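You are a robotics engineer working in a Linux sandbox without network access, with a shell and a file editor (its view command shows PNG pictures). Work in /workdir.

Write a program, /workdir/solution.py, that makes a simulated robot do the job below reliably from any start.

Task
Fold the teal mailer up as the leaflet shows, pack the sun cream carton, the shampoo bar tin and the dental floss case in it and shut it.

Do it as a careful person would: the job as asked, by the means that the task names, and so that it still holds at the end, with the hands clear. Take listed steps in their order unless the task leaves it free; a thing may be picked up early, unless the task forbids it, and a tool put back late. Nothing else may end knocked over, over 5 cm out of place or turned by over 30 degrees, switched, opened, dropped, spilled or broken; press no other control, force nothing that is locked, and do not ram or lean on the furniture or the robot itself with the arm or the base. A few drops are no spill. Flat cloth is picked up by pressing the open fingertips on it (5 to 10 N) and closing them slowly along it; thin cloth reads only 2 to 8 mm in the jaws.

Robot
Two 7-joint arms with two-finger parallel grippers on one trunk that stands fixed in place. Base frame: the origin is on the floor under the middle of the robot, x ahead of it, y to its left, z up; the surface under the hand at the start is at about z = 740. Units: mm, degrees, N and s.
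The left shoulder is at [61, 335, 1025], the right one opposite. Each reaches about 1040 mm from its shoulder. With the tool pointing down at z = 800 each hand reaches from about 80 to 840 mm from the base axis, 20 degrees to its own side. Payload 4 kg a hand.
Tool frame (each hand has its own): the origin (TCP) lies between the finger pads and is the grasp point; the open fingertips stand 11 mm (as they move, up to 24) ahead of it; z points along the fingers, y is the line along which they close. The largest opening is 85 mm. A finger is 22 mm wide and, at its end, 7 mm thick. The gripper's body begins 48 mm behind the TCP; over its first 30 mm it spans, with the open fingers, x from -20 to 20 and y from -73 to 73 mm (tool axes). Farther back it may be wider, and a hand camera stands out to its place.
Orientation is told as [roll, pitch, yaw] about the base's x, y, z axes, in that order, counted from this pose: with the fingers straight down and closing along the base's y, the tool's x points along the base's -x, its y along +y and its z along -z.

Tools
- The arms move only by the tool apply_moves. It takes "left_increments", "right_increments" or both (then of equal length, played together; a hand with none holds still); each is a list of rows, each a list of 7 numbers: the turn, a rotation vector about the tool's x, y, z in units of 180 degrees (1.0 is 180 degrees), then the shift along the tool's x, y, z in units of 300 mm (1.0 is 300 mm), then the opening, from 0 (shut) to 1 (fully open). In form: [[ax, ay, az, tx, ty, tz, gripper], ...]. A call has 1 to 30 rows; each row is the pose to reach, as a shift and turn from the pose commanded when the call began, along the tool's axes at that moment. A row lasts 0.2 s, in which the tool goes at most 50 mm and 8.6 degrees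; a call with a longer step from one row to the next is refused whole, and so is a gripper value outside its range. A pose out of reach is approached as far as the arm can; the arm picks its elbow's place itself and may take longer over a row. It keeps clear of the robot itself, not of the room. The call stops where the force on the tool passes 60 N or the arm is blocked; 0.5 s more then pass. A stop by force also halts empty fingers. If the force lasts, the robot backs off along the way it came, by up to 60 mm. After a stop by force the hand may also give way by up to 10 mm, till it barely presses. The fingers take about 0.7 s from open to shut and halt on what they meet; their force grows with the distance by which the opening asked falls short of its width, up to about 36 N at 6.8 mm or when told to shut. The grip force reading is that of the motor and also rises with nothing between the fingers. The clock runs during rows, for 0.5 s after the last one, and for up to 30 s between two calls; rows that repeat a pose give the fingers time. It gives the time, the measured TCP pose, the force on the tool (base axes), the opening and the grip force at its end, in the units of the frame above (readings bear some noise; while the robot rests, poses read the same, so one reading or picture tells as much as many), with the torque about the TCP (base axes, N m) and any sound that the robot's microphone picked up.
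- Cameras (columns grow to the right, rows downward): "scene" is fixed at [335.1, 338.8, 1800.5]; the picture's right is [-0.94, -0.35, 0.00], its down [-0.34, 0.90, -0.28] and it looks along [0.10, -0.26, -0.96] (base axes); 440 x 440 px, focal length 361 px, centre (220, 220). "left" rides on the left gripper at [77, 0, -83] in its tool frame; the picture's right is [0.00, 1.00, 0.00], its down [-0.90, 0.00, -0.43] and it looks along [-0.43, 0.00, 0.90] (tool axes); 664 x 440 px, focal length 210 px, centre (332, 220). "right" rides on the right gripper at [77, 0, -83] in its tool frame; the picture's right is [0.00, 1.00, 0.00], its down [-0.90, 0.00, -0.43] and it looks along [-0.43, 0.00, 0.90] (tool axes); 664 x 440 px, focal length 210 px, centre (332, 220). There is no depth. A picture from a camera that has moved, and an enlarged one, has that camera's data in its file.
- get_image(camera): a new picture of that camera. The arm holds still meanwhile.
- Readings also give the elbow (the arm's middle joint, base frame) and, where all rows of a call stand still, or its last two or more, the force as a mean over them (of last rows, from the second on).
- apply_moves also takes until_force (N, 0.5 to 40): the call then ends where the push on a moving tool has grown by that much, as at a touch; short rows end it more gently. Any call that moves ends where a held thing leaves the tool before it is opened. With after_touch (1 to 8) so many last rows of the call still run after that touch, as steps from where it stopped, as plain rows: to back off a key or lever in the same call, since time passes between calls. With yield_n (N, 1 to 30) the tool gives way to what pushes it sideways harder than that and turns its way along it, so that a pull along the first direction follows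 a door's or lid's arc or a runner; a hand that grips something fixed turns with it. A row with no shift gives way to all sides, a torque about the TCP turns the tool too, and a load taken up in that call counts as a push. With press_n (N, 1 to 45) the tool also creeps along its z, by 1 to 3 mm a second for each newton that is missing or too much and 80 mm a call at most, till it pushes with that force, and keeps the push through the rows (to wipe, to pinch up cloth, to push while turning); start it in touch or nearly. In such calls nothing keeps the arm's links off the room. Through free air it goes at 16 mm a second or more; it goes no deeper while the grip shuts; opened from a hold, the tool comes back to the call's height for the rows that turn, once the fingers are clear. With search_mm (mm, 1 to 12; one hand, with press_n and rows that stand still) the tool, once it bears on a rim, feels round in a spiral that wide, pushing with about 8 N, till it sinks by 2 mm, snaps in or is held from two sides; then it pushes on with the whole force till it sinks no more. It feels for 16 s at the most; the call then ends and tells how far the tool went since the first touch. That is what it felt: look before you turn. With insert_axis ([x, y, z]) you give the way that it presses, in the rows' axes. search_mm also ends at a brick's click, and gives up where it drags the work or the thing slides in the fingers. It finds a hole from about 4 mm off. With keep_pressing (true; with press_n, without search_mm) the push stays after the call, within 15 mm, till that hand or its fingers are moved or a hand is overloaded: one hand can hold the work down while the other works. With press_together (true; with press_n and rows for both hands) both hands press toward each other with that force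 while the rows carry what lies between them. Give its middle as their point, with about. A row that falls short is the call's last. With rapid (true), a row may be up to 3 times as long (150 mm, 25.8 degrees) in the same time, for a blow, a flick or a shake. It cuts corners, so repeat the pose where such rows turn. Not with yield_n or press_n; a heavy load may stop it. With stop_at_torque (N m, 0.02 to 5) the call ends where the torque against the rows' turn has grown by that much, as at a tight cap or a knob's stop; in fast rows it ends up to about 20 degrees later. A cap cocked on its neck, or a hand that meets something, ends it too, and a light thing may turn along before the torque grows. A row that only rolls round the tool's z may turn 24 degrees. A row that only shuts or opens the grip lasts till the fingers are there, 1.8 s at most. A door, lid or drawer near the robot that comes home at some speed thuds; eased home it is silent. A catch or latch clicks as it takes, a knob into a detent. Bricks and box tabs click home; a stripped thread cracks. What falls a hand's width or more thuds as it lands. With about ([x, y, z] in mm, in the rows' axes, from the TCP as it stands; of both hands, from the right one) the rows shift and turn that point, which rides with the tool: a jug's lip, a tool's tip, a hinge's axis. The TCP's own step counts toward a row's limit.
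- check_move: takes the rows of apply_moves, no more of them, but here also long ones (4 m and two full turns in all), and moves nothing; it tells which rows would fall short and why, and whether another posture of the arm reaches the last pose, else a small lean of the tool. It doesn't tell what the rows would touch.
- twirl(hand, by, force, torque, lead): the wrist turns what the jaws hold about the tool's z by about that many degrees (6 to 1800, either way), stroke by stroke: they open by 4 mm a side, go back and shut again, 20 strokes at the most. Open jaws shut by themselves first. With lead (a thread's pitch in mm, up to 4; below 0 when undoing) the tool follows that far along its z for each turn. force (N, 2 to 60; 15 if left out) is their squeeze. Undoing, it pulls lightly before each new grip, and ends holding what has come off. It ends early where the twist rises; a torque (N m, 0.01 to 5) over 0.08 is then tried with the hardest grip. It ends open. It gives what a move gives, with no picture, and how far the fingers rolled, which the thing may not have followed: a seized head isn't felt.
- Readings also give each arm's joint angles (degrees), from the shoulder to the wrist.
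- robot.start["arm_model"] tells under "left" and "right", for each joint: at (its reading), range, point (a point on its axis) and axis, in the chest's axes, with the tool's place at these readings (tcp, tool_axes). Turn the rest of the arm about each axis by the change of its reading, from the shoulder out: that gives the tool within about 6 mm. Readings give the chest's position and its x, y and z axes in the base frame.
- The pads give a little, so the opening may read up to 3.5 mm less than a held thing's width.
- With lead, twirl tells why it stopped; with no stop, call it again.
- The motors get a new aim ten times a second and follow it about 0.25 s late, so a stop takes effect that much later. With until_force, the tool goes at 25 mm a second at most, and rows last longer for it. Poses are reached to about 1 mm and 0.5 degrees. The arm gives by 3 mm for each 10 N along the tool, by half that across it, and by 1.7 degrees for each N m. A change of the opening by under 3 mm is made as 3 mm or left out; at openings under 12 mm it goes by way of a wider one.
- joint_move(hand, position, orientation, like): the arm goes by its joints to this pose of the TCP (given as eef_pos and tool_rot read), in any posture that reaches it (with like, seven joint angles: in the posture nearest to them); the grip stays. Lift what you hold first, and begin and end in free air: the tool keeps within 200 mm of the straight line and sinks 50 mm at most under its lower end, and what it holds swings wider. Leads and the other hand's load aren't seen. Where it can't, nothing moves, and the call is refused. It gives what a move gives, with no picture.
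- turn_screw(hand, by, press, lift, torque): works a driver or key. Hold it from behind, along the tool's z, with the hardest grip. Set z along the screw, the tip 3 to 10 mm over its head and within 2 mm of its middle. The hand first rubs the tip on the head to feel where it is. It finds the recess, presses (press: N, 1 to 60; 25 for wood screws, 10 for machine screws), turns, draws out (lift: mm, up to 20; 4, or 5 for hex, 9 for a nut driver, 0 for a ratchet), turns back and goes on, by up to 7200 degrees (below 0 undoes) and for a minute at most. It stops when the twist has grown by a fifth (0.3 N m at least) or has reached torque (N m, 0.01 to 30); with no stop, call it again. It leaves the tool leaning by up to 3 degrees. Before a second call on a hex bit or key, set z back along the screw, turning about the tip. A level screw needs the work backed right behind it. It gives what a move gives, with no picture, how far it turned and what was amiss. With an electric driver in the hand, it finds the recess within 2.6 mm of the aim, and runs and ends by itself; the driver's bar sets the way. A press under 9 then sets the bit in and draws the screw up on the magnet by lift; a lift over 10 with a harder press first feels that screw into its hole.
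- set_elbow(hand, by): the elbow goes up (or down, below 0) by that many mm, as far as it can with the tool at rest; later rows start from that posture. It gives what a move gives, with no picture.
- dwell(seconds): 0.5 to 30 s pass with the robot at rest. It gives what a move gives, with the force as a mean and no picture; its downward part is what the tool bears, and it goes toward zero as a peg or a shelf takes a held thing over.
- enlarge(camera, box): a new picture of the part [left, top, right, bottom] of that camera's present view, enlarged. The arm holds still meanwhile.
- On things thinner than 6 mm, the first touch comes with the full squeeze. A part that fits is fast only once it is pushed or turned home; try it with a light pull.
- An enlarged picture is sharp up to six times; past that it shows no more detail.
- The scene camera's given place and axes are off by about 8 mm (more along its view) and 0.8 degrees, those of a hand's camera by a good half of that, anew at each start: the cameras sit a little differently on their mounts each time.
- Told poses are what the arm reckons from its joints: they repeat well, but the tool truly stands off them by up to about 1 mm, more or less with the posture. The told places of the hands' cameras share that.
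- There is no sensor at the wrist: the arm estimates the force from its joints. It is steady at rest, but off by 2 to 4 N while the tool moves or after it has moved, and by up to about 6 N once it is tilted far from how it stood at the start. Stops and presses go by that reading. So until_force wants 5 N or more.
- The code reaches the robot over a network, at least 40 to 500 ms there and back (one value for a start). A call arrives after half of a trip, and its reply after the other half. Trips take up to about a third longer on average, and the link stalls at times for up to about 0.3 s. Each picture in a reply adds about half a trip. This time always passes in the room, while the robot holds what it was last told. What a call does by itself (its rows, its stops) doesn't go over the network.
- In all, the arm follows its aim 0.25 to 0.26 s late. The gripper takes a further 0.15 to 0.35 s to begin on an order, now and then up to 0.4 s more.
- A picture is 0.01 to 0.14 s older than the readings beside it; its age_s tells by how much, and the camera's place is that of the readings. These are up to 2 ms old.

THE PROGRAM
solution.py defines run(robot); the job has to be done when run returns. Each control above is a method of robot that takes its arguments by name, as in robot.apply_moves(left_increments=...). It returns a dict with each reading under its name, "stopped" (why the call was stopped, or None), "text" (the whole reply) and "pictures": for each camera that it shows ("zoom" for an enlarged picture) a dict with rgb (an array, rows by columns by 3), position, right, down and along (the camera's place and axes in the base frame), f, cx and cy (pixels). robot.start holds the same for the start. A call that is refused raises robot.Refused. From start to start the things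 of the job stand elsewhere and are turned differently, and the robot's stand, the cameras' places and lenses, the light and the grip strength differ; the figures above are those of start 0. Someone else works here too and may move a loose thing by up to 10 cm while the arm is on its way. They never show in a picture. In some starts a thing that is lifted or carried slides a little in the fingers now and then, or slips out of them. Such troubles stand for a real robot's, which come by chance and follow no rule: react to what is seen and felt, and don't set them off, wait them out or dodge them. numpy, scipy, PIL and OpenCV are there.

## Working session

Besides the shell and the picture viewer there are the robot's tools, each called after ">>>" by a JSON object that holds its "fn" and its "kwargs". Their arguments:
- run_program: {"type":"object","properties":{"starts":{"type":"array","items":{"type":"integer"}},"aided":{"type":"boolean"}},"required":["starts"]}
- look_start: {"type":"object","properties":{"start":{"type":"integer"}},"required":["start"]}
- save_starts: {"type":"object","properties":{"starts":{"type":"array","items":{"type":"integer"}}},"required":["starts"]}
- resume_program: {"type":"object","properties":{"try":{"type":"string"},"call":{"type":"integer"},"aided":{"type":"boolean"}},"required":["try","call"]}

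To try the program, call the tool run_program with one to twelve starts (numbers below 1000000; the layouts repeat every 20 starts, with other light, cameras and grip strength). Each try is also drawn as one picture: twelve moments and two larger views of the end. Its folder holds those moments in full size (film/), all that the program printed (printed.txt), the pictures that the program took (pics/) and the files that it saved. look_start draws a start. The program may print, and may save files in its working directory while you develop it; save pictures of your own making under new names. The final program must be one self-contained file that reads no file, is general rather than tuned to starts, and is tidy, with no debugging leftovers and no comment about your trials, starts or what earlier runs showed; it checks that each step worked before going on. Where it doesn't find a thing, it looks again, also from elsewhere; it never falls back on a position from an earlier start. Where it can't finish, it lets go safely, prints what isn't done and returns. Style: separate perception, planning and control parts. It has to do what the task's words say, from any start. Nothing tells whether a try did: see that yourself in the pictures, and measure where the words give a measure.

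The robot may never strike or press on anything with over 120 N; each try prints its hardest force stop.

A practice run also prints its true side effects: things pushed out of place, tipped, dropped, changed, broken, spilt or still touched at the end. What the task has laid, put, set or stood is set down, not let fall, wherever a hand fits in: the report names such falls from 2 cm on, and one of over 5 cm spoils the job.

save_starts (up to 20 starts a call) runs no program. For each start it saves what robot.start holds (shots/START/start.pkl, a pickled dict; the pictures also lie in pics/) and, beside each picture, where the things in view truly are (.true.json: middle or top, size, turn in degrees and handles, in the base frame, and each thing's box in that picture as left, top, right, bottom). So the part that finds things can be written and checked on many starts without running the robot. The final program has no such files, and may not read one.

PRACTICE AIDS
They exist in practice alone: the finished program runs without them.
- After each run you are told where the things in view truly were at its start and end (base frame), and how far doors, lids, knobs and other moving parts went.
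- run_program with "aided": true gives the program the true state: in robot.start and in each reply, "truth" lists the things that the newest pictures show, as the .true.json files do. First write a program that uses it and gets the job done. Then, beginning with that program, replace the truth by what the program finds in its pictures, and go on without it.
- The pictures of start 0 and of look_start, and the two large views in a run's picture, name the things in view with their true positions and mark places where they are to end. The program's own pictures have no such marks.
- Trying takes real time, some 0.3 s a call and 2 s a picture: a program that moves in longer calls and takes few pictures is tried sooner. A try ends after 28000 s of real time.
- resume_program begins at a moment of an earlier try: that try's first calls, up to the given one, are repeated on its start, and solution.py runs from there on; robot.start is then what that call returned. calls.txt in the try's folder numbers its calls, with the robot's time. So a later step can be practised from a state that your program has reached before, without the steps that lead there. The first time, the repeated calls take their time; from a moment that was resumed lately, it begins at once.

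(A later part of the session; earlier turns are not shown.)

>>> {"fn": "run_program", "kwargs": {"starts": [16], "aided": true}}

```text
start 16: the program ran to its end; ended at 4 s after 3 calls; force stops 0; side effects: none; picture: runs/002_start16/film.png
truly, at the start (base frame, mm): teal mailer middle [391.0, 260.0, 741.0], turned -99.0 degrees; sun cream carton middle [580.0, -227.0, 756.0], turned 2.0 degrees; teal mailer inside top [395.0, 259.0, 743.0], turned -99.0 degrees; shampoo bar tin middle [570.0, -147.0, 755.0], turned -9.0 degrees; dental floss case middle [592.0, -62.0, 754.0], turned 5.0 degrees; teal mailer back wall middle [493.0, 243.0, 741.0], turned to -0.0 degrees (shut 90.0, open 0.0); teal mailer left back ear middle [513.0, 377.0, 741.0], turned to 0.0 degrees (shut 90.0, open 0.0); teal mailer lid middle [593.0, 227.0, 741.0], turned to -0.0 degrees (shut 90.0, open 0.0); teal mailer left outer wall middle [415.0, 403.0, 741.0], turned to 0.0 degrees (shut 90.0, open 0.0); teal mailer right back ear middle [469.0, 110.0, 741.0], turned to 0.0 degrees (shut 90.0, open 0.0); teal mailer left lid wing middle [614.0, 349.0, 741.0], turned to 0.0 degrees (shut 90.0, open 0.0); teal mailer left wall top middle [421.0, 442.0, 741.0], turned to 0.0 degrees (shut 90.0, open 0.0); teal mailer front wall middle [289.0, 277.0, 741.0], turned to 0.0 degrees (shut 90.0, open 0.0); teal mailer right outer wall middle [367.0, 117.0, 741.0], turned to 0.0 degrees (shut 90.0, open 0.0); teal mailer right lid wing middle [573.0, 104.0, 741.0], turned to 0.0 degrees (shut 90.0, open 0.0); teal mailer left front ear middle [313.0, 410.0, 741.0], turned to -0.0 degrees (shut 90.0, open 0.0)
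truly, at the end (base frame, mm): teal mailer middle [391.0, 260.0, 741.0], turned -99.0 degrees; sun cream carton middle [580.0, -227.0, 756.0], turned 2.0 degrees; teal mailer inside top [395.0, 259.0, 743.0], turned -99.0 degrees; shampoo bar tin middle [570.0, -147.0, 755.0], turned -9.0 degrees; dental floss case middle [592.0, -62.0, 754.0], turned 5.0 degrees; teal mailer back wall middle [493.0, 243.0, 741.0], turned to -0.0 degrees (shut 90.0, open 0.0); teal mailer lid middle [593.0, 227.0, 741.0], turned to -0.0 degrees (shut 90.0, open 0.0); teal mailer right back ear middle [469.0, 110.0, 741.0], turned to 0.0 degrees (shut 90.0, open 0.0); teal mailer left back ear middle [513.0, 377.0, 741.0], turned to 0.0 degrees (shut 90.0, open 0.0); teal mailer right lid wing middle [573.0, 104.0, 741.0], turned to 0.0 degrees (shut 90.0, open 0.0); teal mailer right outer wall middle [367.0, 117.0, 741.0], turned to 0.0 degrees (shut 90.0, open 0.0); teal mailer left lid wing middle [614.0, 349.0, 741.0], turned to 0.0 degrees (shut 90.0, open 0.0); teal mailer left outer wall middle [415.0, 403.0, 741.0], turned to 0.0 degrees (shut 90.0, open 0.0); teal mailer right wall top middle [361.0, 78.0, 741.0], turned to 0.0 degrees (shut 90.0, open 0.0); teal mailer front wall middle [289.0, 277.0, 741.0], turned to 0.0 degrees (shut 90.0, open 0.0); toiletry board middle [582.0, -142.0, 745.0], turned -1.0 degrees
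truly, parts that move: teal mailer back wall turns from 90 (shut) to 0 (open) degrees: -0 at the start, -0 to -0 on the way, -0 at the end; teal mailer left back ear turns from 90 (shut) to 0 (open) degrees: 0 at the start, 0 to 0 on the way, 0 at the end; teal mailer lid turns from 90 (shut) to 0 (open) degrees: -0 at the start, -0 to -0 on the way, -0 at the end; teal mailer left outer wall turns from 90 (shut) to 0 (open) degrees: 0 at the start, 0 to 0 on the way, 0 at the end; teal mailer right back ear turns from 90 (shut) to 0 (open) degrees: 0 at the start, 0 to 0 on the way, 0 at the end; teal mailer left lid wing turns from 90 (shut) to 0 (open) degrees: 0 at the start, 0 to 0 on the way, 0 at the end; teal mailer left wall top turns from 90 (shut) to 0 (open) degrees: 0 at the start, 0 to 0 on the way, 0 at the end; teal mailer front wall turns from 90 (shut) to 0 (open) degrees: 0 at the start, 0 to 0 on the way, 0 at the end
'name': 'teal mailer lid', 'centre': [593.0, 227.0, 741.0], 'moves': 'turns', 'axis': [-0.16, -0.99, 0.0], 'pivot': [528.0, 237.0, 741.0], 'now': -0.0, 'shut_open': [90.0, 0.0]}, {'name': 'teal mailer left outer wall', 'centre': [415.0, 403.0, 741.0], 'moves': 'turns', 'axis': [0.99, -0.16, 0.0], 'pivot': [409.0, 367.0, 741.0], 'now': 0.0, 'shut_open': [90.0, 0.0]}, {'name': 'teal mailer right back ear', 'centre': [469.0, 110.0, 741.0], 'handles': [[461.0, 87.0, 741.0]], 'moves': 'turns', 'axis': [-0.99, 0.16, 0.0], 'pivot': [476.0, 140.0, 741.0], 'now': 0.0, 'shut_open': [90.0, 0.0]}, {'name': 'teal mailer left lid wing', 'centre': [614.0, 349.0, 741.0], 'handles': [[632.0, 375.0, 741.0]], 'moves': 'turns', 'axis': [0.99, -0.16, 0.0], 'pivot': [607.0, 323.0, 741.0], 'now': 0.0, 'shut_open': [90.0, 0.0]}, {'name': 'teal mailer left wall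 top', 'centre': [421.0, 442.0, 741.0], 'moves': 'turns', 'axis': [0.99, -0.16, 0.0], 'pivot': [420.0, 439.0, 741.0], 'now': 0.0, 'shut_open': [90.0, 0.0]}, {'name': 'teal mailer front wall', 'centre': [289.0, 277.0, 741.0], 'moves': 'turns', 'axis': [0.16, 0.99, 0.0], 'pivot': [325.0, 271.0, 741.0], 'now': 0.0, 'shut_open': [90.0, 0.0]}, {'name': 'teal mailer right outer wall', 'centre': [367.0, 117.0, 741.0], 'moves': 'turns', 'axis': [-0.99, 0.16, 0.0], 'pivot': [373.0, 153.0, 741.0], 'now': 0.0, 'shut_open': [90.0, 0.0]}, {'name': 'teal mailer right lid wing', 'centre': [573.0, 104.0, 741.0], 'handles': [[582.0, 73.0, 741.0]], 'moves': 'turns', 'axis': [-0.99, 0.16, 0.0], 'pivot': [575.0, 131.0, 741.0], 'now': 0.0, 'shut_open': [90.0, 0.0]}, {'name': 'teal mailer left front ear', 'centre': [313.0, 410.0, 741.0], 'handles': [[320.0, 433.0, 741.0]], 'moves': 'turns', 'axis': [0.99, -0.16, 0.0], 'pivot': [306.0, 380.0, 741.0], 'now': -0.0, 'shut_open': [90.0, 0.0]}]
t: 4.1
left_eef_pos: [480.2, 229.6, 1049.3]
left_tool_rot: [-0.1, -55.1, 0.2]
left_wrist_force: [-0.6, 0.8, 0.5]
left_torque: [0.32, -0.47, 0.35]
left_width: 85.3
left_finger_force: 0.0
left_joint angles: [62.1, -5.8, 28.7, 139.0, 99.1, 29.3, 61.1]
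left_elbow: [47.2, 367.9, 1444.0]
right_eef_pos: [452.3, -87.8, 1081.4]
right_tool_rot: [0.0, -0.1, 0.0]
right_wrist_force: [-0.2, 1.1, -0.6]
right_torque: [-0.18, -0.11, -0.02]
right_width: 85.3
right_finger_force: 0.1
right_joint angles: [16.6, 22.3, -23.3, 74.0, 8.7, 85.3, 140.9]
right_elbow: [212.1, -291.0, 1414.9]
chest position: [0.2, -0.2, 1024.8]
chest axes: [[1.0, 0.0, 0.0], [0.0, 1.0, 0.0], [0.0, 0.0, 1.0]]
```

```bash
cd /workdir; ls -R runs/002_start16
```

```text
runs/002_start16:
calls.txt
film
film.png
l0.png
pics
printed.txt
s0.png
solution.py

runs/002_start16/film:
00_0s.png
01_0s.png
02_0s.png
03_4s.png
04_4s.png
05_4s.png
06_4s.png
07_4s.png
08_4s.png
09_4s.png
10_4s.png
11_4s.png

runs/002_start16/pics:
000_left.json
000_left.png
000_right.json
000_right.png
000_scene.json
000_scene.png
002_left.json
002_left.png
003_scene.json
003_scene.png
```

View /workdir/runs/002_start16/l0.png

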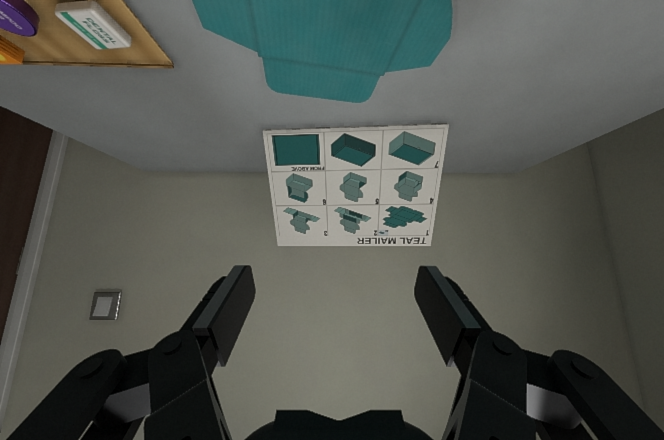

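View /workdir/runs/002_start16/film.png

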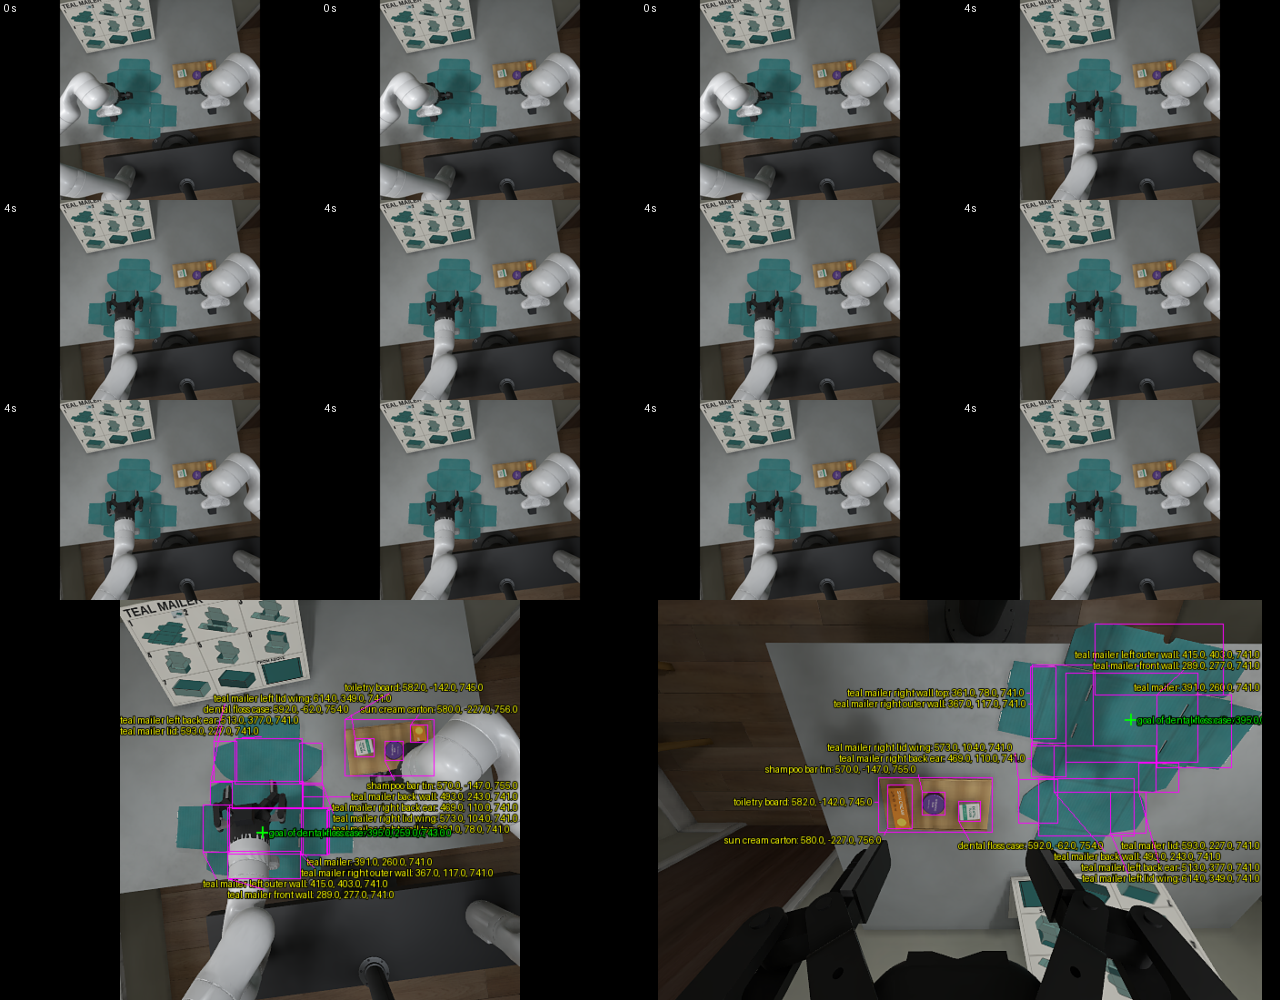

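```bash
cd /workdir; cat > solution.py <<'EOF'
import numpy as np, pickle
from PIL import Image
def run(robot):
    def sv(r,n,c='zoom'):
        Image.fromarray(r['pictures'][c]['rgb']).save(n+'.png')
        pickle.dump(r,open(n+'.pkl','wb'))
    r=robot.joint_move(hand='left',position=[480,230,1050],orientation=[0,-55,0])
    sv(robot.enlarge(camera='left',box=[255,118,455,252]),'leaf')
    k=0
    for y0,y1 in [(120,175),(165,210),(200,250)]:
        for x0,x1 in [(260,360),(350,450)]:
            sv(robot.enlarge(camera='left',box=[x0,y0-5,x1,y1+5]),'leaf%d'%k); k+=1
    r=robot.joint_move(hand='left',position=[470,260,1050],orientation=[0,25,-9])
    sv(robot.get_image(camera='left'),'top','left')
    sv(robot.enlarge(camera='left',box=[182,20,482,300]),'topz')
    r=robot.joint_move(hand='left',position=[460,300,880],orientation=[0,25,-9])
    sv(robot.get_image(camera='left'),'top2','left')
    sv(robot.get_image(camera='right'),'r','right')
EOF
```

```text
(no output)
```

>>> {"fn": "run_program", "kwargs": {"starts": [16], "aided": true}}

```text
start 16: the program ran to its end; ended at 14 s after 14 calls; force stops 0; side effects: none; picture: runs/003_start16/film.png
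truly, at the start (base frame, mm): teal mailer middle [391.0, 260.0, 741.0], turned -99.0 degrees; sun cream carton middle [580.0, -227.0, 756.0], turned 2.0 degrees; teal mailer inside top [395.0, 259.0, 743.0], turned -99.0 degrees; shampoo bar tin middle [570.0, -147.0, 755.0], turned -9.0 degrees; dental floss case middle [592.0, -62.0, 754.0], turned 5.0 degrees; teal mailer back wall middle [493.0, 243.0, 741.0], turned to -0.0 degrees (shut 90.0, open 0.0); teal mailer left back ear middle [513.0, 377.0, 741.0], turned to 0.0 degrees (shut 90.0, open 0.0); teal mailer lid middle [593.0, 227.0, 741.0], turned to -0.0 degrees (shut 90.0, open 0.0); teal mailer left outer wall middle [415.0, 403.0, 741.0], turned to 0.0 degrees (shut 90.0, open 0.0); teal mailer right back ear middle [469.0, 110.0, 741.0], turned to 0.0 degrees (shut 90.0, open 0.0); teal mailer left lid wing middle [614.0, 349.0, 741.0], turned to 0.0 degrees (shut 90.0, open 0.0); teal mailer left wall top middle [421.0, 442.0, 741.0], turned to 0.0 degrees (shut 90.0, open 0.0); teal mailer front wall middle [289.0, 277.0, 741.0], turned to 0.0 degrees (shut 90.0, open 0.0); teal mailer right outer wall middle [367.0, 117.0, 741.0], turned to 0.0 degrees (shut 90.0, open 0.0); teal mailer right lid wing middle [573.0, 104.0, 741.0], turned to 0.0 degrees (shut 90.0, open 0.0); teal mailer left front ear middle [313.0, 410.0, 741.0], turned to -0.0 degrees (shut 90.0, open 0.0)
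truly, at the end (base frame, mm): teal mailer middle [391.0, 260.0, 741.0], turned -99.0 degrees; sun cream carton middle [580.0, -227.0, 756.0], turned 2.0 degrees; teal mailer inside top [395.0, 259.0, 743.0], turned -99.0 degrees; shampoo bar tin middle [570.0, -147.0, 755.0], turned -9.0 degrees; dental floss case middle [592.0, -62.0, 754.0], turned 5.0 degrees; teal mailer back wall middle [493.0, 243.0, 741.0], turned to -0.0 degrees (shut 90.0, open 0.0); teal mailer left back ear middle [513.0, 377.0, 741.0], turned to 0.0 degrees (shut 90.0, open 0.0); teal mailer left outer wall middle [415.0, 403.0, 741.0], turned to 0.0 degrees (shut 90.0, open 0.0); teal mailer left wall top middle [421.0, 442.0, 741.0], turned to 0.0 degrees (shut 90.0, open 0.0); teal mailer lid middle [593.0, 227.0, 741.0], turned to -0.0 degrees (shut 90.0, open 0.0); teal mailer left lid wing middle [614.0, 349.0, 741.0], turned to 0.0 degrees (shut 90.0, open 0.0); teal mailer front wall middle [289.0, 277.0, 741.0], turned to 0.0 degrees (shut 90.0, open 0.0); teal mailer left front ear middle [313.0, 410.0, 741.0], turned to -0.0 degrees (shut 90.0, open 0.0); teal mailer left inner wall middle [427.0, 481.0, 741.0], turned to 0.0 degrees (shut 90.0, open 0.0); teal mailer right back ear middle [469.0, 110.0, 741.0], turned to 0.0 degrees (shut 90.0, open 0.0); teal mailer right outer wall middle [367.0, 117.0, 741.0], turned to 0.0 degrees (shut 90.0, open 0.0)
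truly, parts that move: teal mailer back wall turns from 90 (shut) to 0 (open) degrees: -0 at the start, -0 to -0 on the way, -0 at the end; teal mailer left back ear turns from 90 (shut) to 0 (open) degrees: 0 at the start, 0 to 0 on the way, 0 at the end; teal mailer lid turns from 90 (shut) to 0 (open) degrees: -0 at the start, -0 to -0 on the way, -0 at the end; teal mailer left outer wall turns from 90 (shut) to 0 (open) degrees: 0 at the start, 0 to 0 on the way, 0 at the end; teal mailer right back ear turns from 90 (shut) to 0 (open) degrees: 0 at the start, 0 to 0 on the way, 0 at the end; teal mailer left lid wing turns from 90 (shut) to 0 (open) degrees: 0 at the start, 0 to 0 on the way, 0 at the end; teal mailer left wall top turns from 90 (shut) to 0 (open) degrees: 0 at the start, 0 to 0 on the way, 0 at the end; teal mailer front wall turns from 90 (shut) to 0 (open) degrees: 0 at the start, 0 to 0 on the way, 0 at the end
```

```bash
cd /workdir/runs/003_start16; python3 -c "
from PIL import Image
a=Image.open('leaf.png').rotate(180); print(a.size); a.resize((a.width*2,a.height*2),Image.LANCZOS).save('/tmp/a.png')
ims=[Image.open(f'leaf{k}.png').rotate(180) for k in range(6)]
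print([i.size for i in ims])
W=Image.new('RGB',(1400,1400))
for k,i in enumerate(ims[::-1]): W.paste(i,((k%2)*700,(k//2)*460))
W.save('/tmp/b.png')
"
```

```text
(664, 440)
[(664, 440), (664, 440), (664, 440), (664, 440), (664, 440), (664, 440)]
```

View /tmp/b.png

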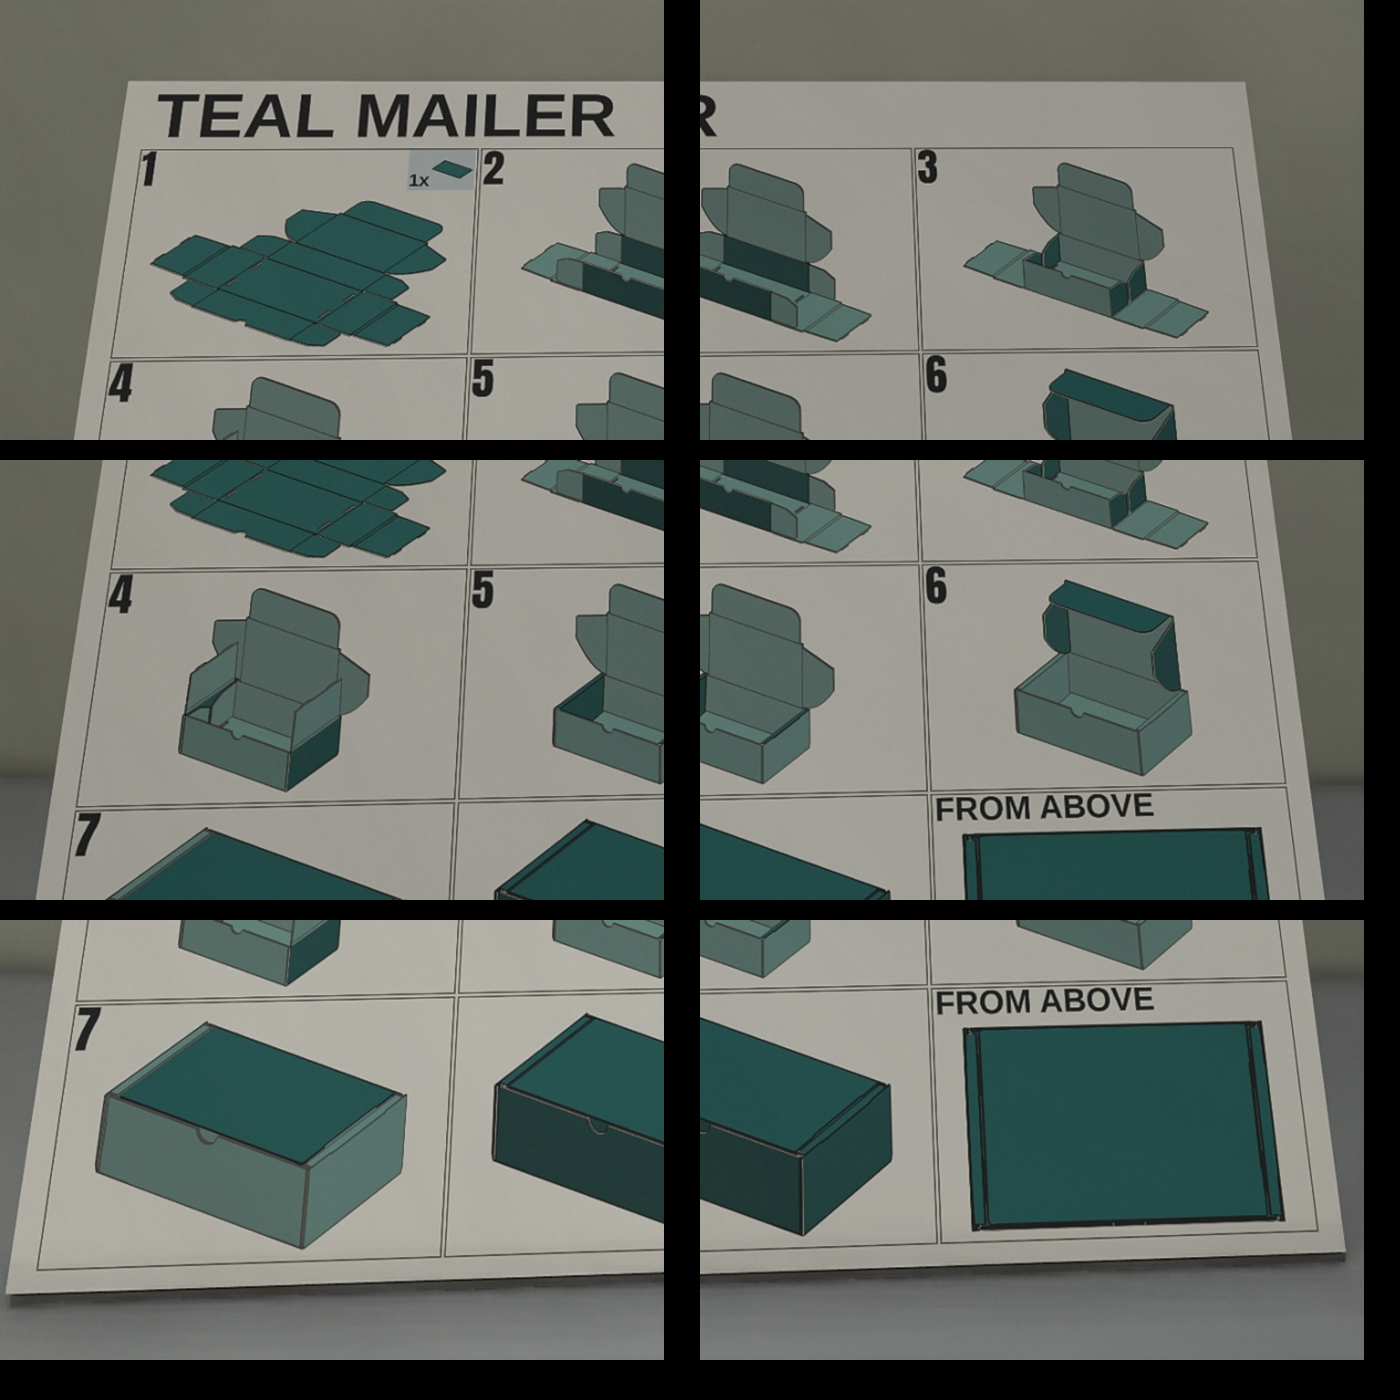

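View /workdir/runs/003_start16/top.png

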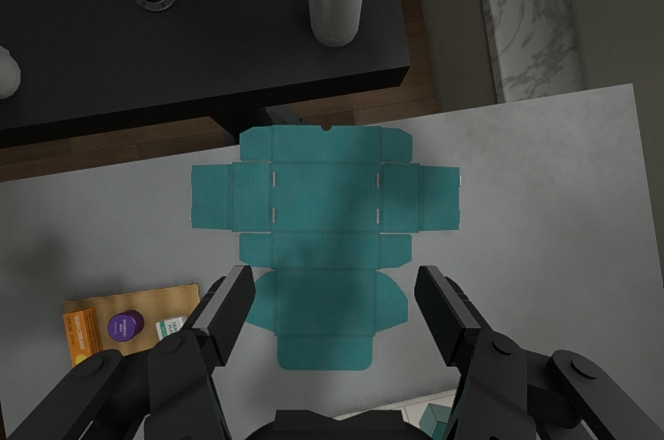

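View /workdir/runs/003_start16/top2.png

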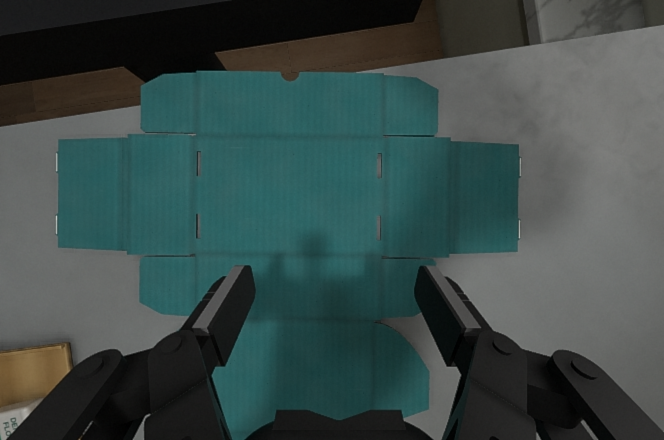

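```bash
mkdir -p /workdir/dev; cd /workdir/dev; cat > xlib.py <<'EOF'
import numpy as np, pickle, time
from PIL import Image
from scipy.spatial.transform import Rotation as Rot, Slerp
R0=np.diag([-1.,1.,-1.])
def rpy2R(a): return Rot.from_euler('xyz',a,degrees=True).as_matrix()@R0
def R2rpy(R): return Rot.from_matrix(R@R0).as_euler('xyz',degrees=True)
def rot(axis,deg):
    a=np.array(axis,float); return Rot.from_rotvec(a/np.linalg.norm(a)*np.radians(deg)).as_matrix()
def frame(z,y):
    z=np.array(z,float); z/=np.linalg.norm(z); y=np.array(y,float); y-=z*(y@z); y/=np.linalg.norm(y)
    return np.column_stack([np.cross(y,z),y,z])
def sv(r,n,c='zoom'):
    Image.fromarray(r['pictures'][c]['rgb']).save(n+'.png')
    pickle.dump({'pic':dict(r['pictures'][c]),'truth':r.get('truth')},open(n+'.pkl','wb'))
EOF
cat > e1.py <<'EOF'
def run(robot):
    th={}
    def upd(r):
        for t in r.get('truth') or []: th[t['name']]=t
    upd(robot.start)
    k=0
    for p in [[470,260,900],[620,240,900],[420,120,860],[470,400,860]]:
        r=robot.joint_move(hand='left',position=p,orientation=[0,25.5,-9])
        r=robot.get_image(camera='left'); upd(r); sv(r,'v%d'%k,'left'); k+=1
        for b in [[132,0,332,133],[332,0,532,133],[132,125,332,258],[332,125,532,258]]:
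            t0=time.time(); r=robot.enlarge(camera='left',box=b); upd(r); sv(r,'v%d'%k); k+=1
    t0=time.time()
    r=robot.apply_moves(left_increments=[[0,0,0,0,0,-0.1,0]]*5)
    print(time.time()-t0, r.keys(), r['pictures'].keys(), type(r['pictures']), r['text'])
    r=robot.joint_move(hand='left',position=[450,150,900],orientation=[0,0,0])
    r=robot.joint_move(hand='right',position=[450,-30,900],orientation=[80,0,0])
    sv(robot.get_image(camera='right'),'g0','right')
    r=robot.joint_move(hand='left',position=[450,150,900],orientation=[0,0,90])
    sv(robot.get_image(camera='right'),'g1','right')
    pickle.dump(th,open('th.pkl','wb'))
EOF
cat > mk.sh <<'EOF'
#!/bin/bash
cd /workdir/dev; cat xlib.py "$@" > ../solution.py; python3 -c "import ast;ast.parse(open('/workdir/solution.py').read())"; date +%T
EOF
chmod +x mk.sh; ./mk.sh e1.py
```

```text
05:03:09
```

>>> {"fn": "run_program", "kwargs": {"starts": [16], "aided": true}}

```text
start 16: the program ran to its end; ended at 56 s after 30 calls; force stops 0; side effects: none; picture: runs/004_start16/film.png
truly, at the start (base frame, mm): teal mailer middle [391.0, 260.0, 741.0], turned -99.0 degrees; sun cream carton middle [580.0, -227.0, 756.0], turned 2.0 degrees; teal mailer inside top [395.0, 259.0, 743.0], turned -99.0 degrees; shampoo bar tin middle [570.0, -147.0, 755.0], turned -9.0 degrees; dental floss case middle [592.0, -62.0, 754.0], turned 5.0 degrees; teal mailer back wall middle [493.0, 243.0, 741.0], turned to -0.0 degrees (shut 90.0, open 0.0); teal mailer left back ear middle [513.0, 377.0, 741.0], turned to 0.0 degrees (shut 90.0, open 0.0); teal mailer lid middle [593.0, 227.0, 741.0], turned to -0.0 degrees (shut 90.0, open 0.0); teal mailer left outer wall middle [415.0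, 403.0, 741.0], turned to 0.0 degrees (shut 90.0, open 0.0); teal mailer right back ear middle [469.0, 110.0, 741.0], turned to 0.0 degrees (shut 90.0, open 0.0); teal mailer left lid wing middle [614.0, 349.0, 741.0], turned to 0.0 degrees (shut 90.0, open 0.0); teal mailer left wall top middle [421.0, 442.0, 741.0], turned to 0.0 degrees (shut 90.0, open 0.0); teal mailer front wall middle [289.0, 277.0, 741.0], turned to 0.0 degrees (shut 90.0, open 0.0); teal mailer right outer wall middle [367.0, 117.0, 741.0], turned to 0.0 degrees (shut 90.0, open 0.0); teal mailer right lid wing middle [573.0, 104.0, 741.0], turned to 0.0 degrees (shut 90.0, open 0.0); teal mailer left front ear middle [313.0, 410.0, 741.0], turned to -0.0 degrees (shut 90.0, open 0.0)
truly, at the end (base frame, mm): teal mailer middle [391.0, 260.0, 741.0], turned -99.0 degrees; sun cream carton middle [580.0, -227.0, 756.0], turned 2.0 degrees; teal mailer inside top [395.0, 259.0, 743.0], turned -99.0 degrees; shampoo bar tin middle [570.0, -147.0, 755.0], turned -9.0 degrees; dental floss case middle [592.0, -62.0, 754.0], turned 5.0 degrees; teal mailer right back ear middle [469.0, 110.0, 741.0], turned to 0.0 degrees (shut 90.0, open 0.0); teal mailer right outer wall middle [367.0, 117.0, 741.0], turned to 0.0 degrees (shut 90.0, open 0.0); teal mailer back wall middle [493.0, 243.0, 741.0], turned to -0.0 degrees (shut 90.0, open 0.0); teal mailer right wall top middle [361.0, 78.0, 741.0], turned to 0.0 degrees (shut 90.0, open 0.0); teal mailer right inner wall middle [354.0, 39.0, 741.0], turned to 0.0 degrees (shut 90.0, open 0.0); teal mailer right lid wing middle [573.0, 104.0, 741.0], turned to 0.0 degrees (shut 90.0, open 0.0); teal mailer lid middle [593.0, 227.0, 741.0], turned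 to -0.0 degrees (shut 90.0, open 0.0); toiletry board middle [582.0, -142.0, 745.0], turned -1.0 degrees; teal mailer right front ear middle [268.0, 143.0, 741.0], turned to -0.0 degrees (shut 90.0, open 0.0); teal mailer front wall middle [289.0, 277.0, 741.0], turned to 0.0 degrees (shut 90.0, open 0.0); teal mailer left back ear middle [513.0, 377.0, 741.0], turned to 0.0 degrees (shut 90.0, open 0.0)
truly, parts that move: teal mailer back wall turns from 90 (shut) to 0 (open) degrees: -0 at the start, -0 to -0 on the way, -0 at the end; teal mailer left back ear turns from 90 (shut) to 0 (open) degrees: 0 at the start, 0 to 0 on the way, 0 at the end; teal mailer lid turns from 90 (shut) to 0 (open) degrees: -0 at the start, -0 to -0 on the way, -0 at the end; teal mailer left outer wall turns from 90 (shut) to 0 (open) degrees: 0 at the start, 0 to 0 on the way, 0 at the end; teal mailer right back ear turns from 90 (shut) to 0 (open) degrees: 0 at the start, 0 to 0 on the way, 0 at the end; teal mailer left lid wing turns from 90 (shut) to 0 (open) degrees: 0 at the start, 0 to 0 on the way, 0 at the end; teal mailer left wall top turns from 90 (shut) to 0 (open) degrees: 0 at the start, 0 to 0 on the way, 0 at the end; teal mailer front wall turns from 90 (shut) to 0 (open) degrees: 0 at the start, 0 to 0 on the way, 0 at the end
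0.5150454044342041 dict_keys(['stopped', 'text', 't', 'left_eef_pos', 'left_tool_rot', 'left_wrist_force', 'left_mean force', 'left_torque', 'left_width', 'left_finger_force', 'left_joint angles', 'left_elbow', 'right_eef_pos', 'right_tool_rot', 'right_wrist_force', 'right_mean force', 'right_torque', 'right_width', 'right_finger_force', 'right_joint angles', 'right_elbow', "left joints allow a turn about the tool's z of", 'chest position', 'chest axes', 'truth', 'pictures']) dict_keys([]) <class 'dict'> t: 35.8
left_eef_pos: [482.7, 397.7, 886.7]
left_tool_rot: [-0.1, 25.3, -9.0]
left_wrist_force: [-0.1, 0.7, 0.2]
left_mean force: [0.05, 0.02, 0.21]
left_torque: [-0.03, -0.06, 0.12]
left_width: 0.0
left_finger_force: 33.7
left_joint angles: [-27.7, 51.7, -45.5, 77.4, -147.8, -91.1, -11.6]
left_elbow: [345.9, 489.0, 1288.9]
right_eef_pos: [452.3, -87.8, 1081.3]
right_tool_rot: [0.0, -0.1, 0.0]
right_wrist_force: [-0.5, 1.3, -0.2]
right_mean force: [-0.5, 1.28, -0.31]
right_torque: [-0.22, -0.05, -0.01]
right_width: 85.3
right_finger_force: 0.2
right_joint angles: [16.6, 22.3, -23.4, 74.0, 8.8, 85.3, 140.9]
right_elbow: [212.9, -290.9, 1415.0]
left joints allow a turn about the tool's z of: [210.0, -180.0]
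chest position: [0.2, -0.2, 1024.8]
chest axes: [[1.0, 0.0, 0.0], [0.0, 1.0, 0.0], [0.0, 0.0, 1.0]]
```

```bash
cd /workdir/runs; ls; cat $(ls -d 0* | tail -1)/calls.txt | cut -c1-200 | tail -12;  cat $(ls -d 0* | tail -1)/printed.txt | head -8
```

```text
002_start16
003_start16
004_start16
19 33.1 s joint_move
20 33.1 s get_image
21 33.4 s enlarge
22 33.6 s enlarge
23 33.8 s enlarge
24 34.1 s enlarge
25 35.8 s apply_moves
26 38.6 s joint_move
27 51.4 s joint_move
28 51.4 s get_image
29 56.4 s joint_move
30 56.4 s get_image
0.5150454044342041 dict_keys(['stopped', 'text', 't', 'left_eef_pos', 'left_tool_rot', 'left_wrist_force', 'left_mean force', 'left_torque', 'left_width', 'left_finger_force', 'left_joint angles', 'left_elbow', 'right_eef_pos', 'right_tool_rot', 'right_wrist_force', 'right_mean force', 'right_torque', 'right_width', 'right_finger_force', 'right_joint angles', 'right_elbow', "left joints allow a turn about the tool's z of", 'chest position', 'chest axes', 'truth', 'pictures']) dict_keys([]) <class 'dict'> t: 35.8
left_eef_pos: [482.7, 397.7, 886.7]
left_tool_rot: [-0.1, 25.3, -9.0]
left_wrist_force: [-0.1, 0.7, 0.2]
left_mean force: [0.05, 0.02, 0.21]
left_torque: [-0.03, -0.06, 0.12]
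left_width: 0.0
left_finger_force: 33.7
```

```bash
cd /workdir/runs/004_start16; cat > /workdir/dev/ortho.py <<'EOF'
import pickle,numpy as np,cv2
th=pickle.load(open('th.pkl','rb'))
c=np.array(th['teal mailer']['centre']); yaw=np.radians(-9.3)
u=np.array([np.cos(yaw),np.sin(yaw),0]); v=np.array([-np.sin(yaw),np.cos(yaw),0])
for n,t in th.items():
    if 'moves' in t:
        f=lambda p:(round((np.array(p)-c)@u,1),round((np.array(p)-c)@v,1))
        print(n,'centre %s,%s'%f(t['centre']),'pivot %s,%s'%f(t['pivot']),['%s,%s'%f(h) for h in t.get('handles',[])],t['shut_open'])
S=3.0
U,V=np.meshgrid(np.arange(360,-160,-1/S),np.arange(290,-290,-1/S),indexing='ij')
P=c+U[...,None]*u+V[...,None]*v; P[...,2]=742.5
def samp(k):
    p=pickle.load(open(f'v{k}.pkl','rb'))['pic']
    d=P-np.array(p['position']); z=d@np.array(p['along'])
    x=(d@np.array(p['right']))/z*p['f']+p['cx']-.5; y=(d@np.array(p['down']))/z*p['f']+p['cy']-.5
    im=cv2.remap(p['rgb'],x.astype('f'),y.astype('f'),cv2.INTER_CUBIC)
    return im,(x>0)&(x<662)&(y>0)&(y<438)
out=np.zeros(P.shape,np.uint8)
for k in [5,0,6,7,8,9,1,2,3,4]:
    im,m=samp(k)
    if k==5: m&=U>150
    if k==0: m&=U<150
    if k in(6,7,8,9): m&=U>130
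    if k in(1,2,3,4): m&=U<130
    out[m]=im[m]
out=np.clip(out*1.6,0,255).astype(np.uint8)
for a in range(-150,351,50):
    y=int((360-a)*S); cv2.line(out,(0,y),(25,y),(255,255,0),1); cv2.putText(out,str(a),(28,y+5),0,.5,(255,255,0))
    for b in range(-250,251,50):
        x=int((290-b)*S); cv2.drawMarker(out,(x,y),(255,0,0),0,8)
for b in range(-250,251,50):
    x=int((290-b)*S); cv2.putText(out,str(b),(x-15,20),0,.5,(255,255,0))
cv2.imwrite('/tmp/o.png',out[...,::-1])
EOF
python3 /workdir/dev/ortho.py; python3 -c "
from PIL import Image
W=Image.new('RGB',(1328,440)); W.paste(Image.open('g0.png'),(0,0)); W.paste(Image.open('g1.png'),(664,0)); W.save('/tmp/g.png')"
```

```text
teal mailer back wall centre 103.4,-0.3 pivot 65.9,-0.4 [] [90.0, 0.0]
teal mailer left back ear centre 101.5,135.2 pivot 103.4,105.1 ['97.6,158.9'] [90.0, 0.0]
teal mailer lid centre 204.7,0.1 pivot 138.9,-0.6 [] [90.0, 0.0]
teal mailer left outer wall centre 0.6,145.0 pivot 0.5,108.5 [] [90.0, 0.0]
teal mailer right back ear centre 101.2,-135.4 pivot 103.3,-104.7 ['97.0,-159.4'] [90.0, 0.0]
teal mailer left lid wing centre 205.7,123.9 pivot 203.0,97.1 ['219.2,152.4'] [90.0, 0.0]
teal mailer left wall top centre 0.2,184.5 pivot -0.3,181.3 [] [90.0, 0.0]
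teal mailer front wall centre -103.4,0.3 pivot -66.9,0.2 [] [90.0, 0.0]
teal mailer right outer wall centre -0.6,-145.0 pivot -0.5,-108.5 [] [90.0, 0.0]
teal mailer right lid wing centre 204.8,-124.5 pivot 202.4,-97.6 ['218.7,-153.7'] [90.0, 0.0]
teal mailer left front ear centre -101.2,135.4 pivot -103.3,104.7 ['-98.0,159.3'] [90.0, 0.0]
teal mailer right wall top centre -0.2,-184.5 pivot -0.7,-181.5 [] [90.0, 0.0]
teal mailer tuck flap centre 302.0,-0.2 pivot 268.6,-0.6 ['327.3,-0.1'] [90.0, 0.0]
teal mailer right inner wall centre -0.8,-224.1 pivot -0.5,-188.6 ['-0.2,-252.4'] [90.0, 0.0]
teal mailer right front ear centre -102.5,-135.3 pivot -104.4,-105.2 ['-98.6,-159.0'] [90.0, 0.0]
teal mailer left inner wall centre -0.2,223.9 pivot 0.5,188.6 ['0.2,252.4'] [90.0, 0.0]
```

View /tmp/o.png

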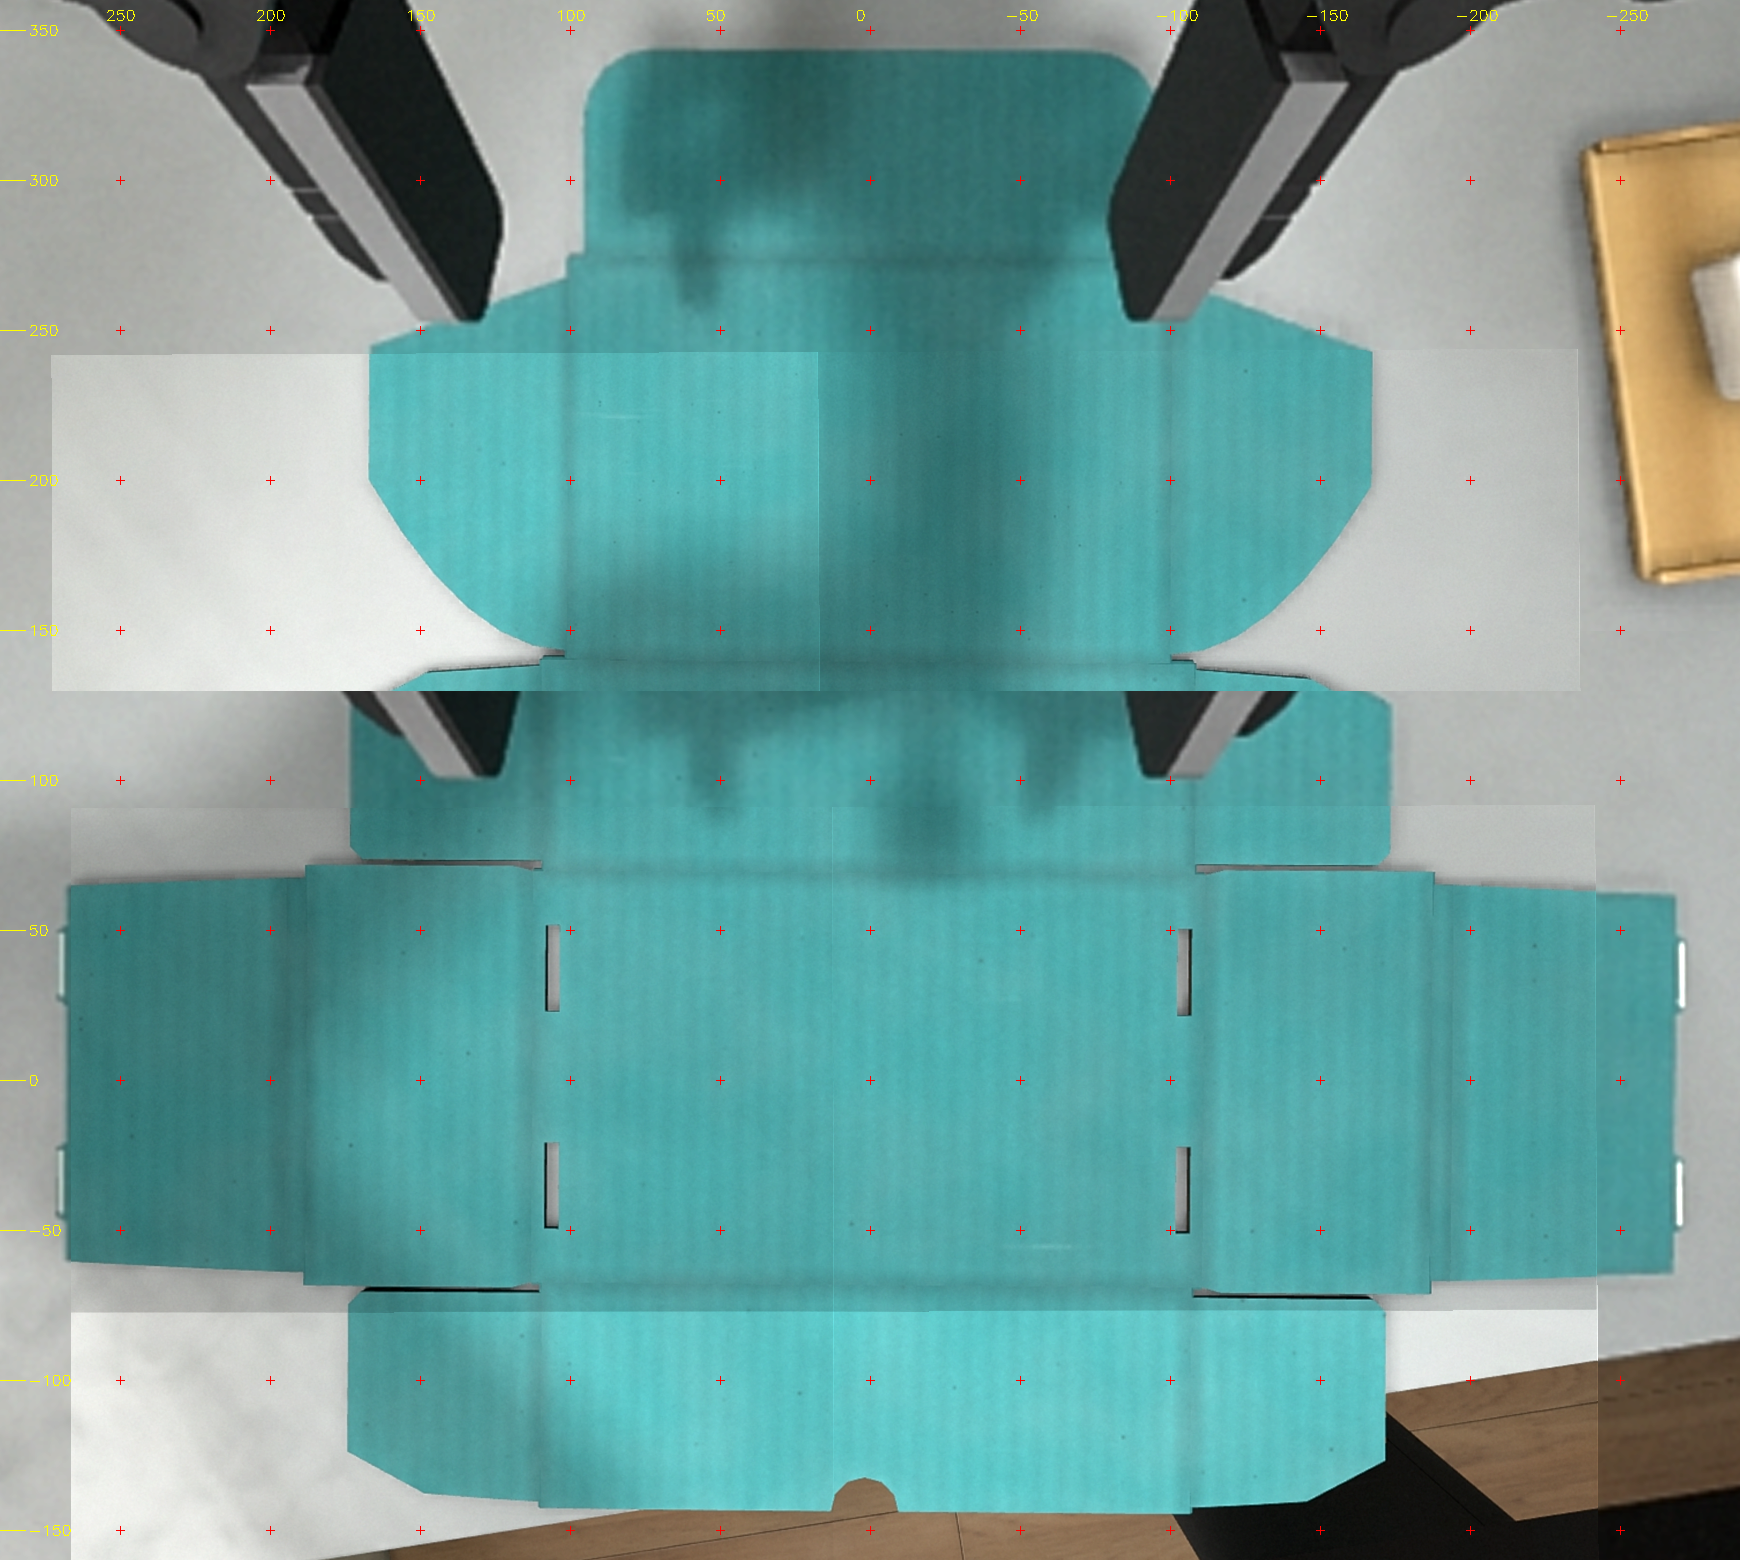

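View /tmp/g.png

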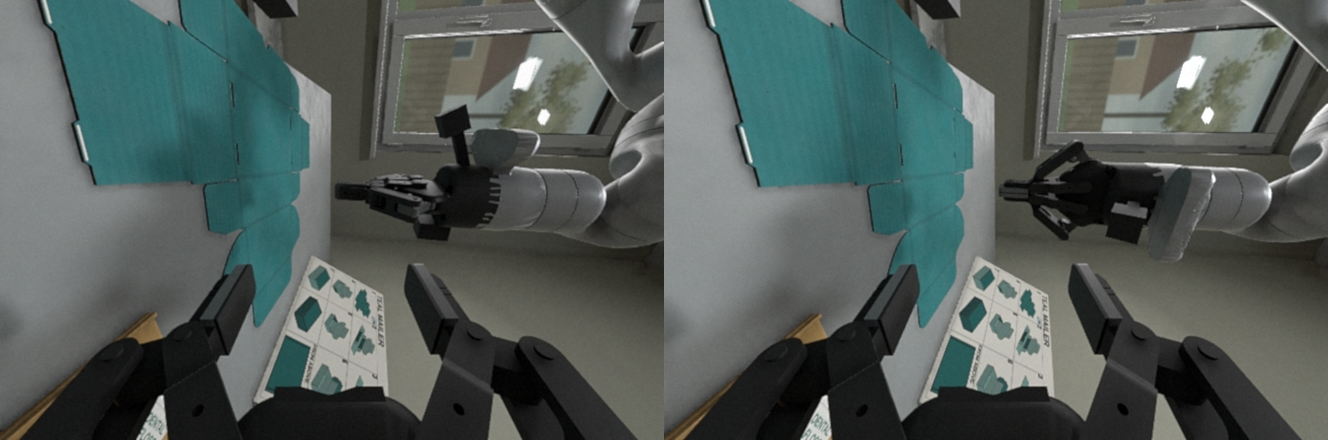

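```bash
cd /workdir/dev; pip list 2>/dev/null | head -40; which gcc g++ cc; cat > e2.py <<'EOF'
def run(robot):
    robot.joint_move(hand='left',position=[450,250,950],orientation=[0,0,0])
    # camera looks along +y, level
    al=np.array([0,1.,0]); rt=np.array([1.,0,0]); dn=np.cross(al,rt)
    C=np.column_stack([rt,dn,al]); T=np.column_stack([[0,1,0],[-.9028,0,-.43],[-.43,0,.9028]])
    R=C@T.T
    cam=np.array([450,-200,1040.])
    p=cam-R@np.array([77,0,-83.])
    r=robot.joint_move(hand='right',position=list(p),orientation=list(R2rpy(R)))
    print(r['right_eef_pos'],r['right_tool_rot'])
    k=0
    for yaw in (0,90):
        robot.joint_move(hand='left',position=[450,250,950],orientation=[0,0,yaw])
        for g in (1,.5,0):
            r=robot.apply_moves(left_increments=[[0,0,0,0,0,0,g]]*5)
            z=robot.enlarge(camera='right',box=[332-125,220-85,332+125,220+80])
            sv(z,'g%d'%k); pickle.dump(r,open('r%d.pkl'%k,'wb')); k+=1
EOF
./mk.sh e2.py
```

```text
05:04:27which: no gcc in (/usr/local/sbin:/usr/local/bin:/usr/sbin:/usr/bin:/sbin:/bin)
which: no g++ in (/usr/local/sbin:/usr/local/bin:/usr/sbin:/usr/bin:/sbin:/bin)
which: no cc in (/usr/local/sbin:/usr/local/bin:/usr/sbin:/usr/bin:/sbin:/bin)
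```

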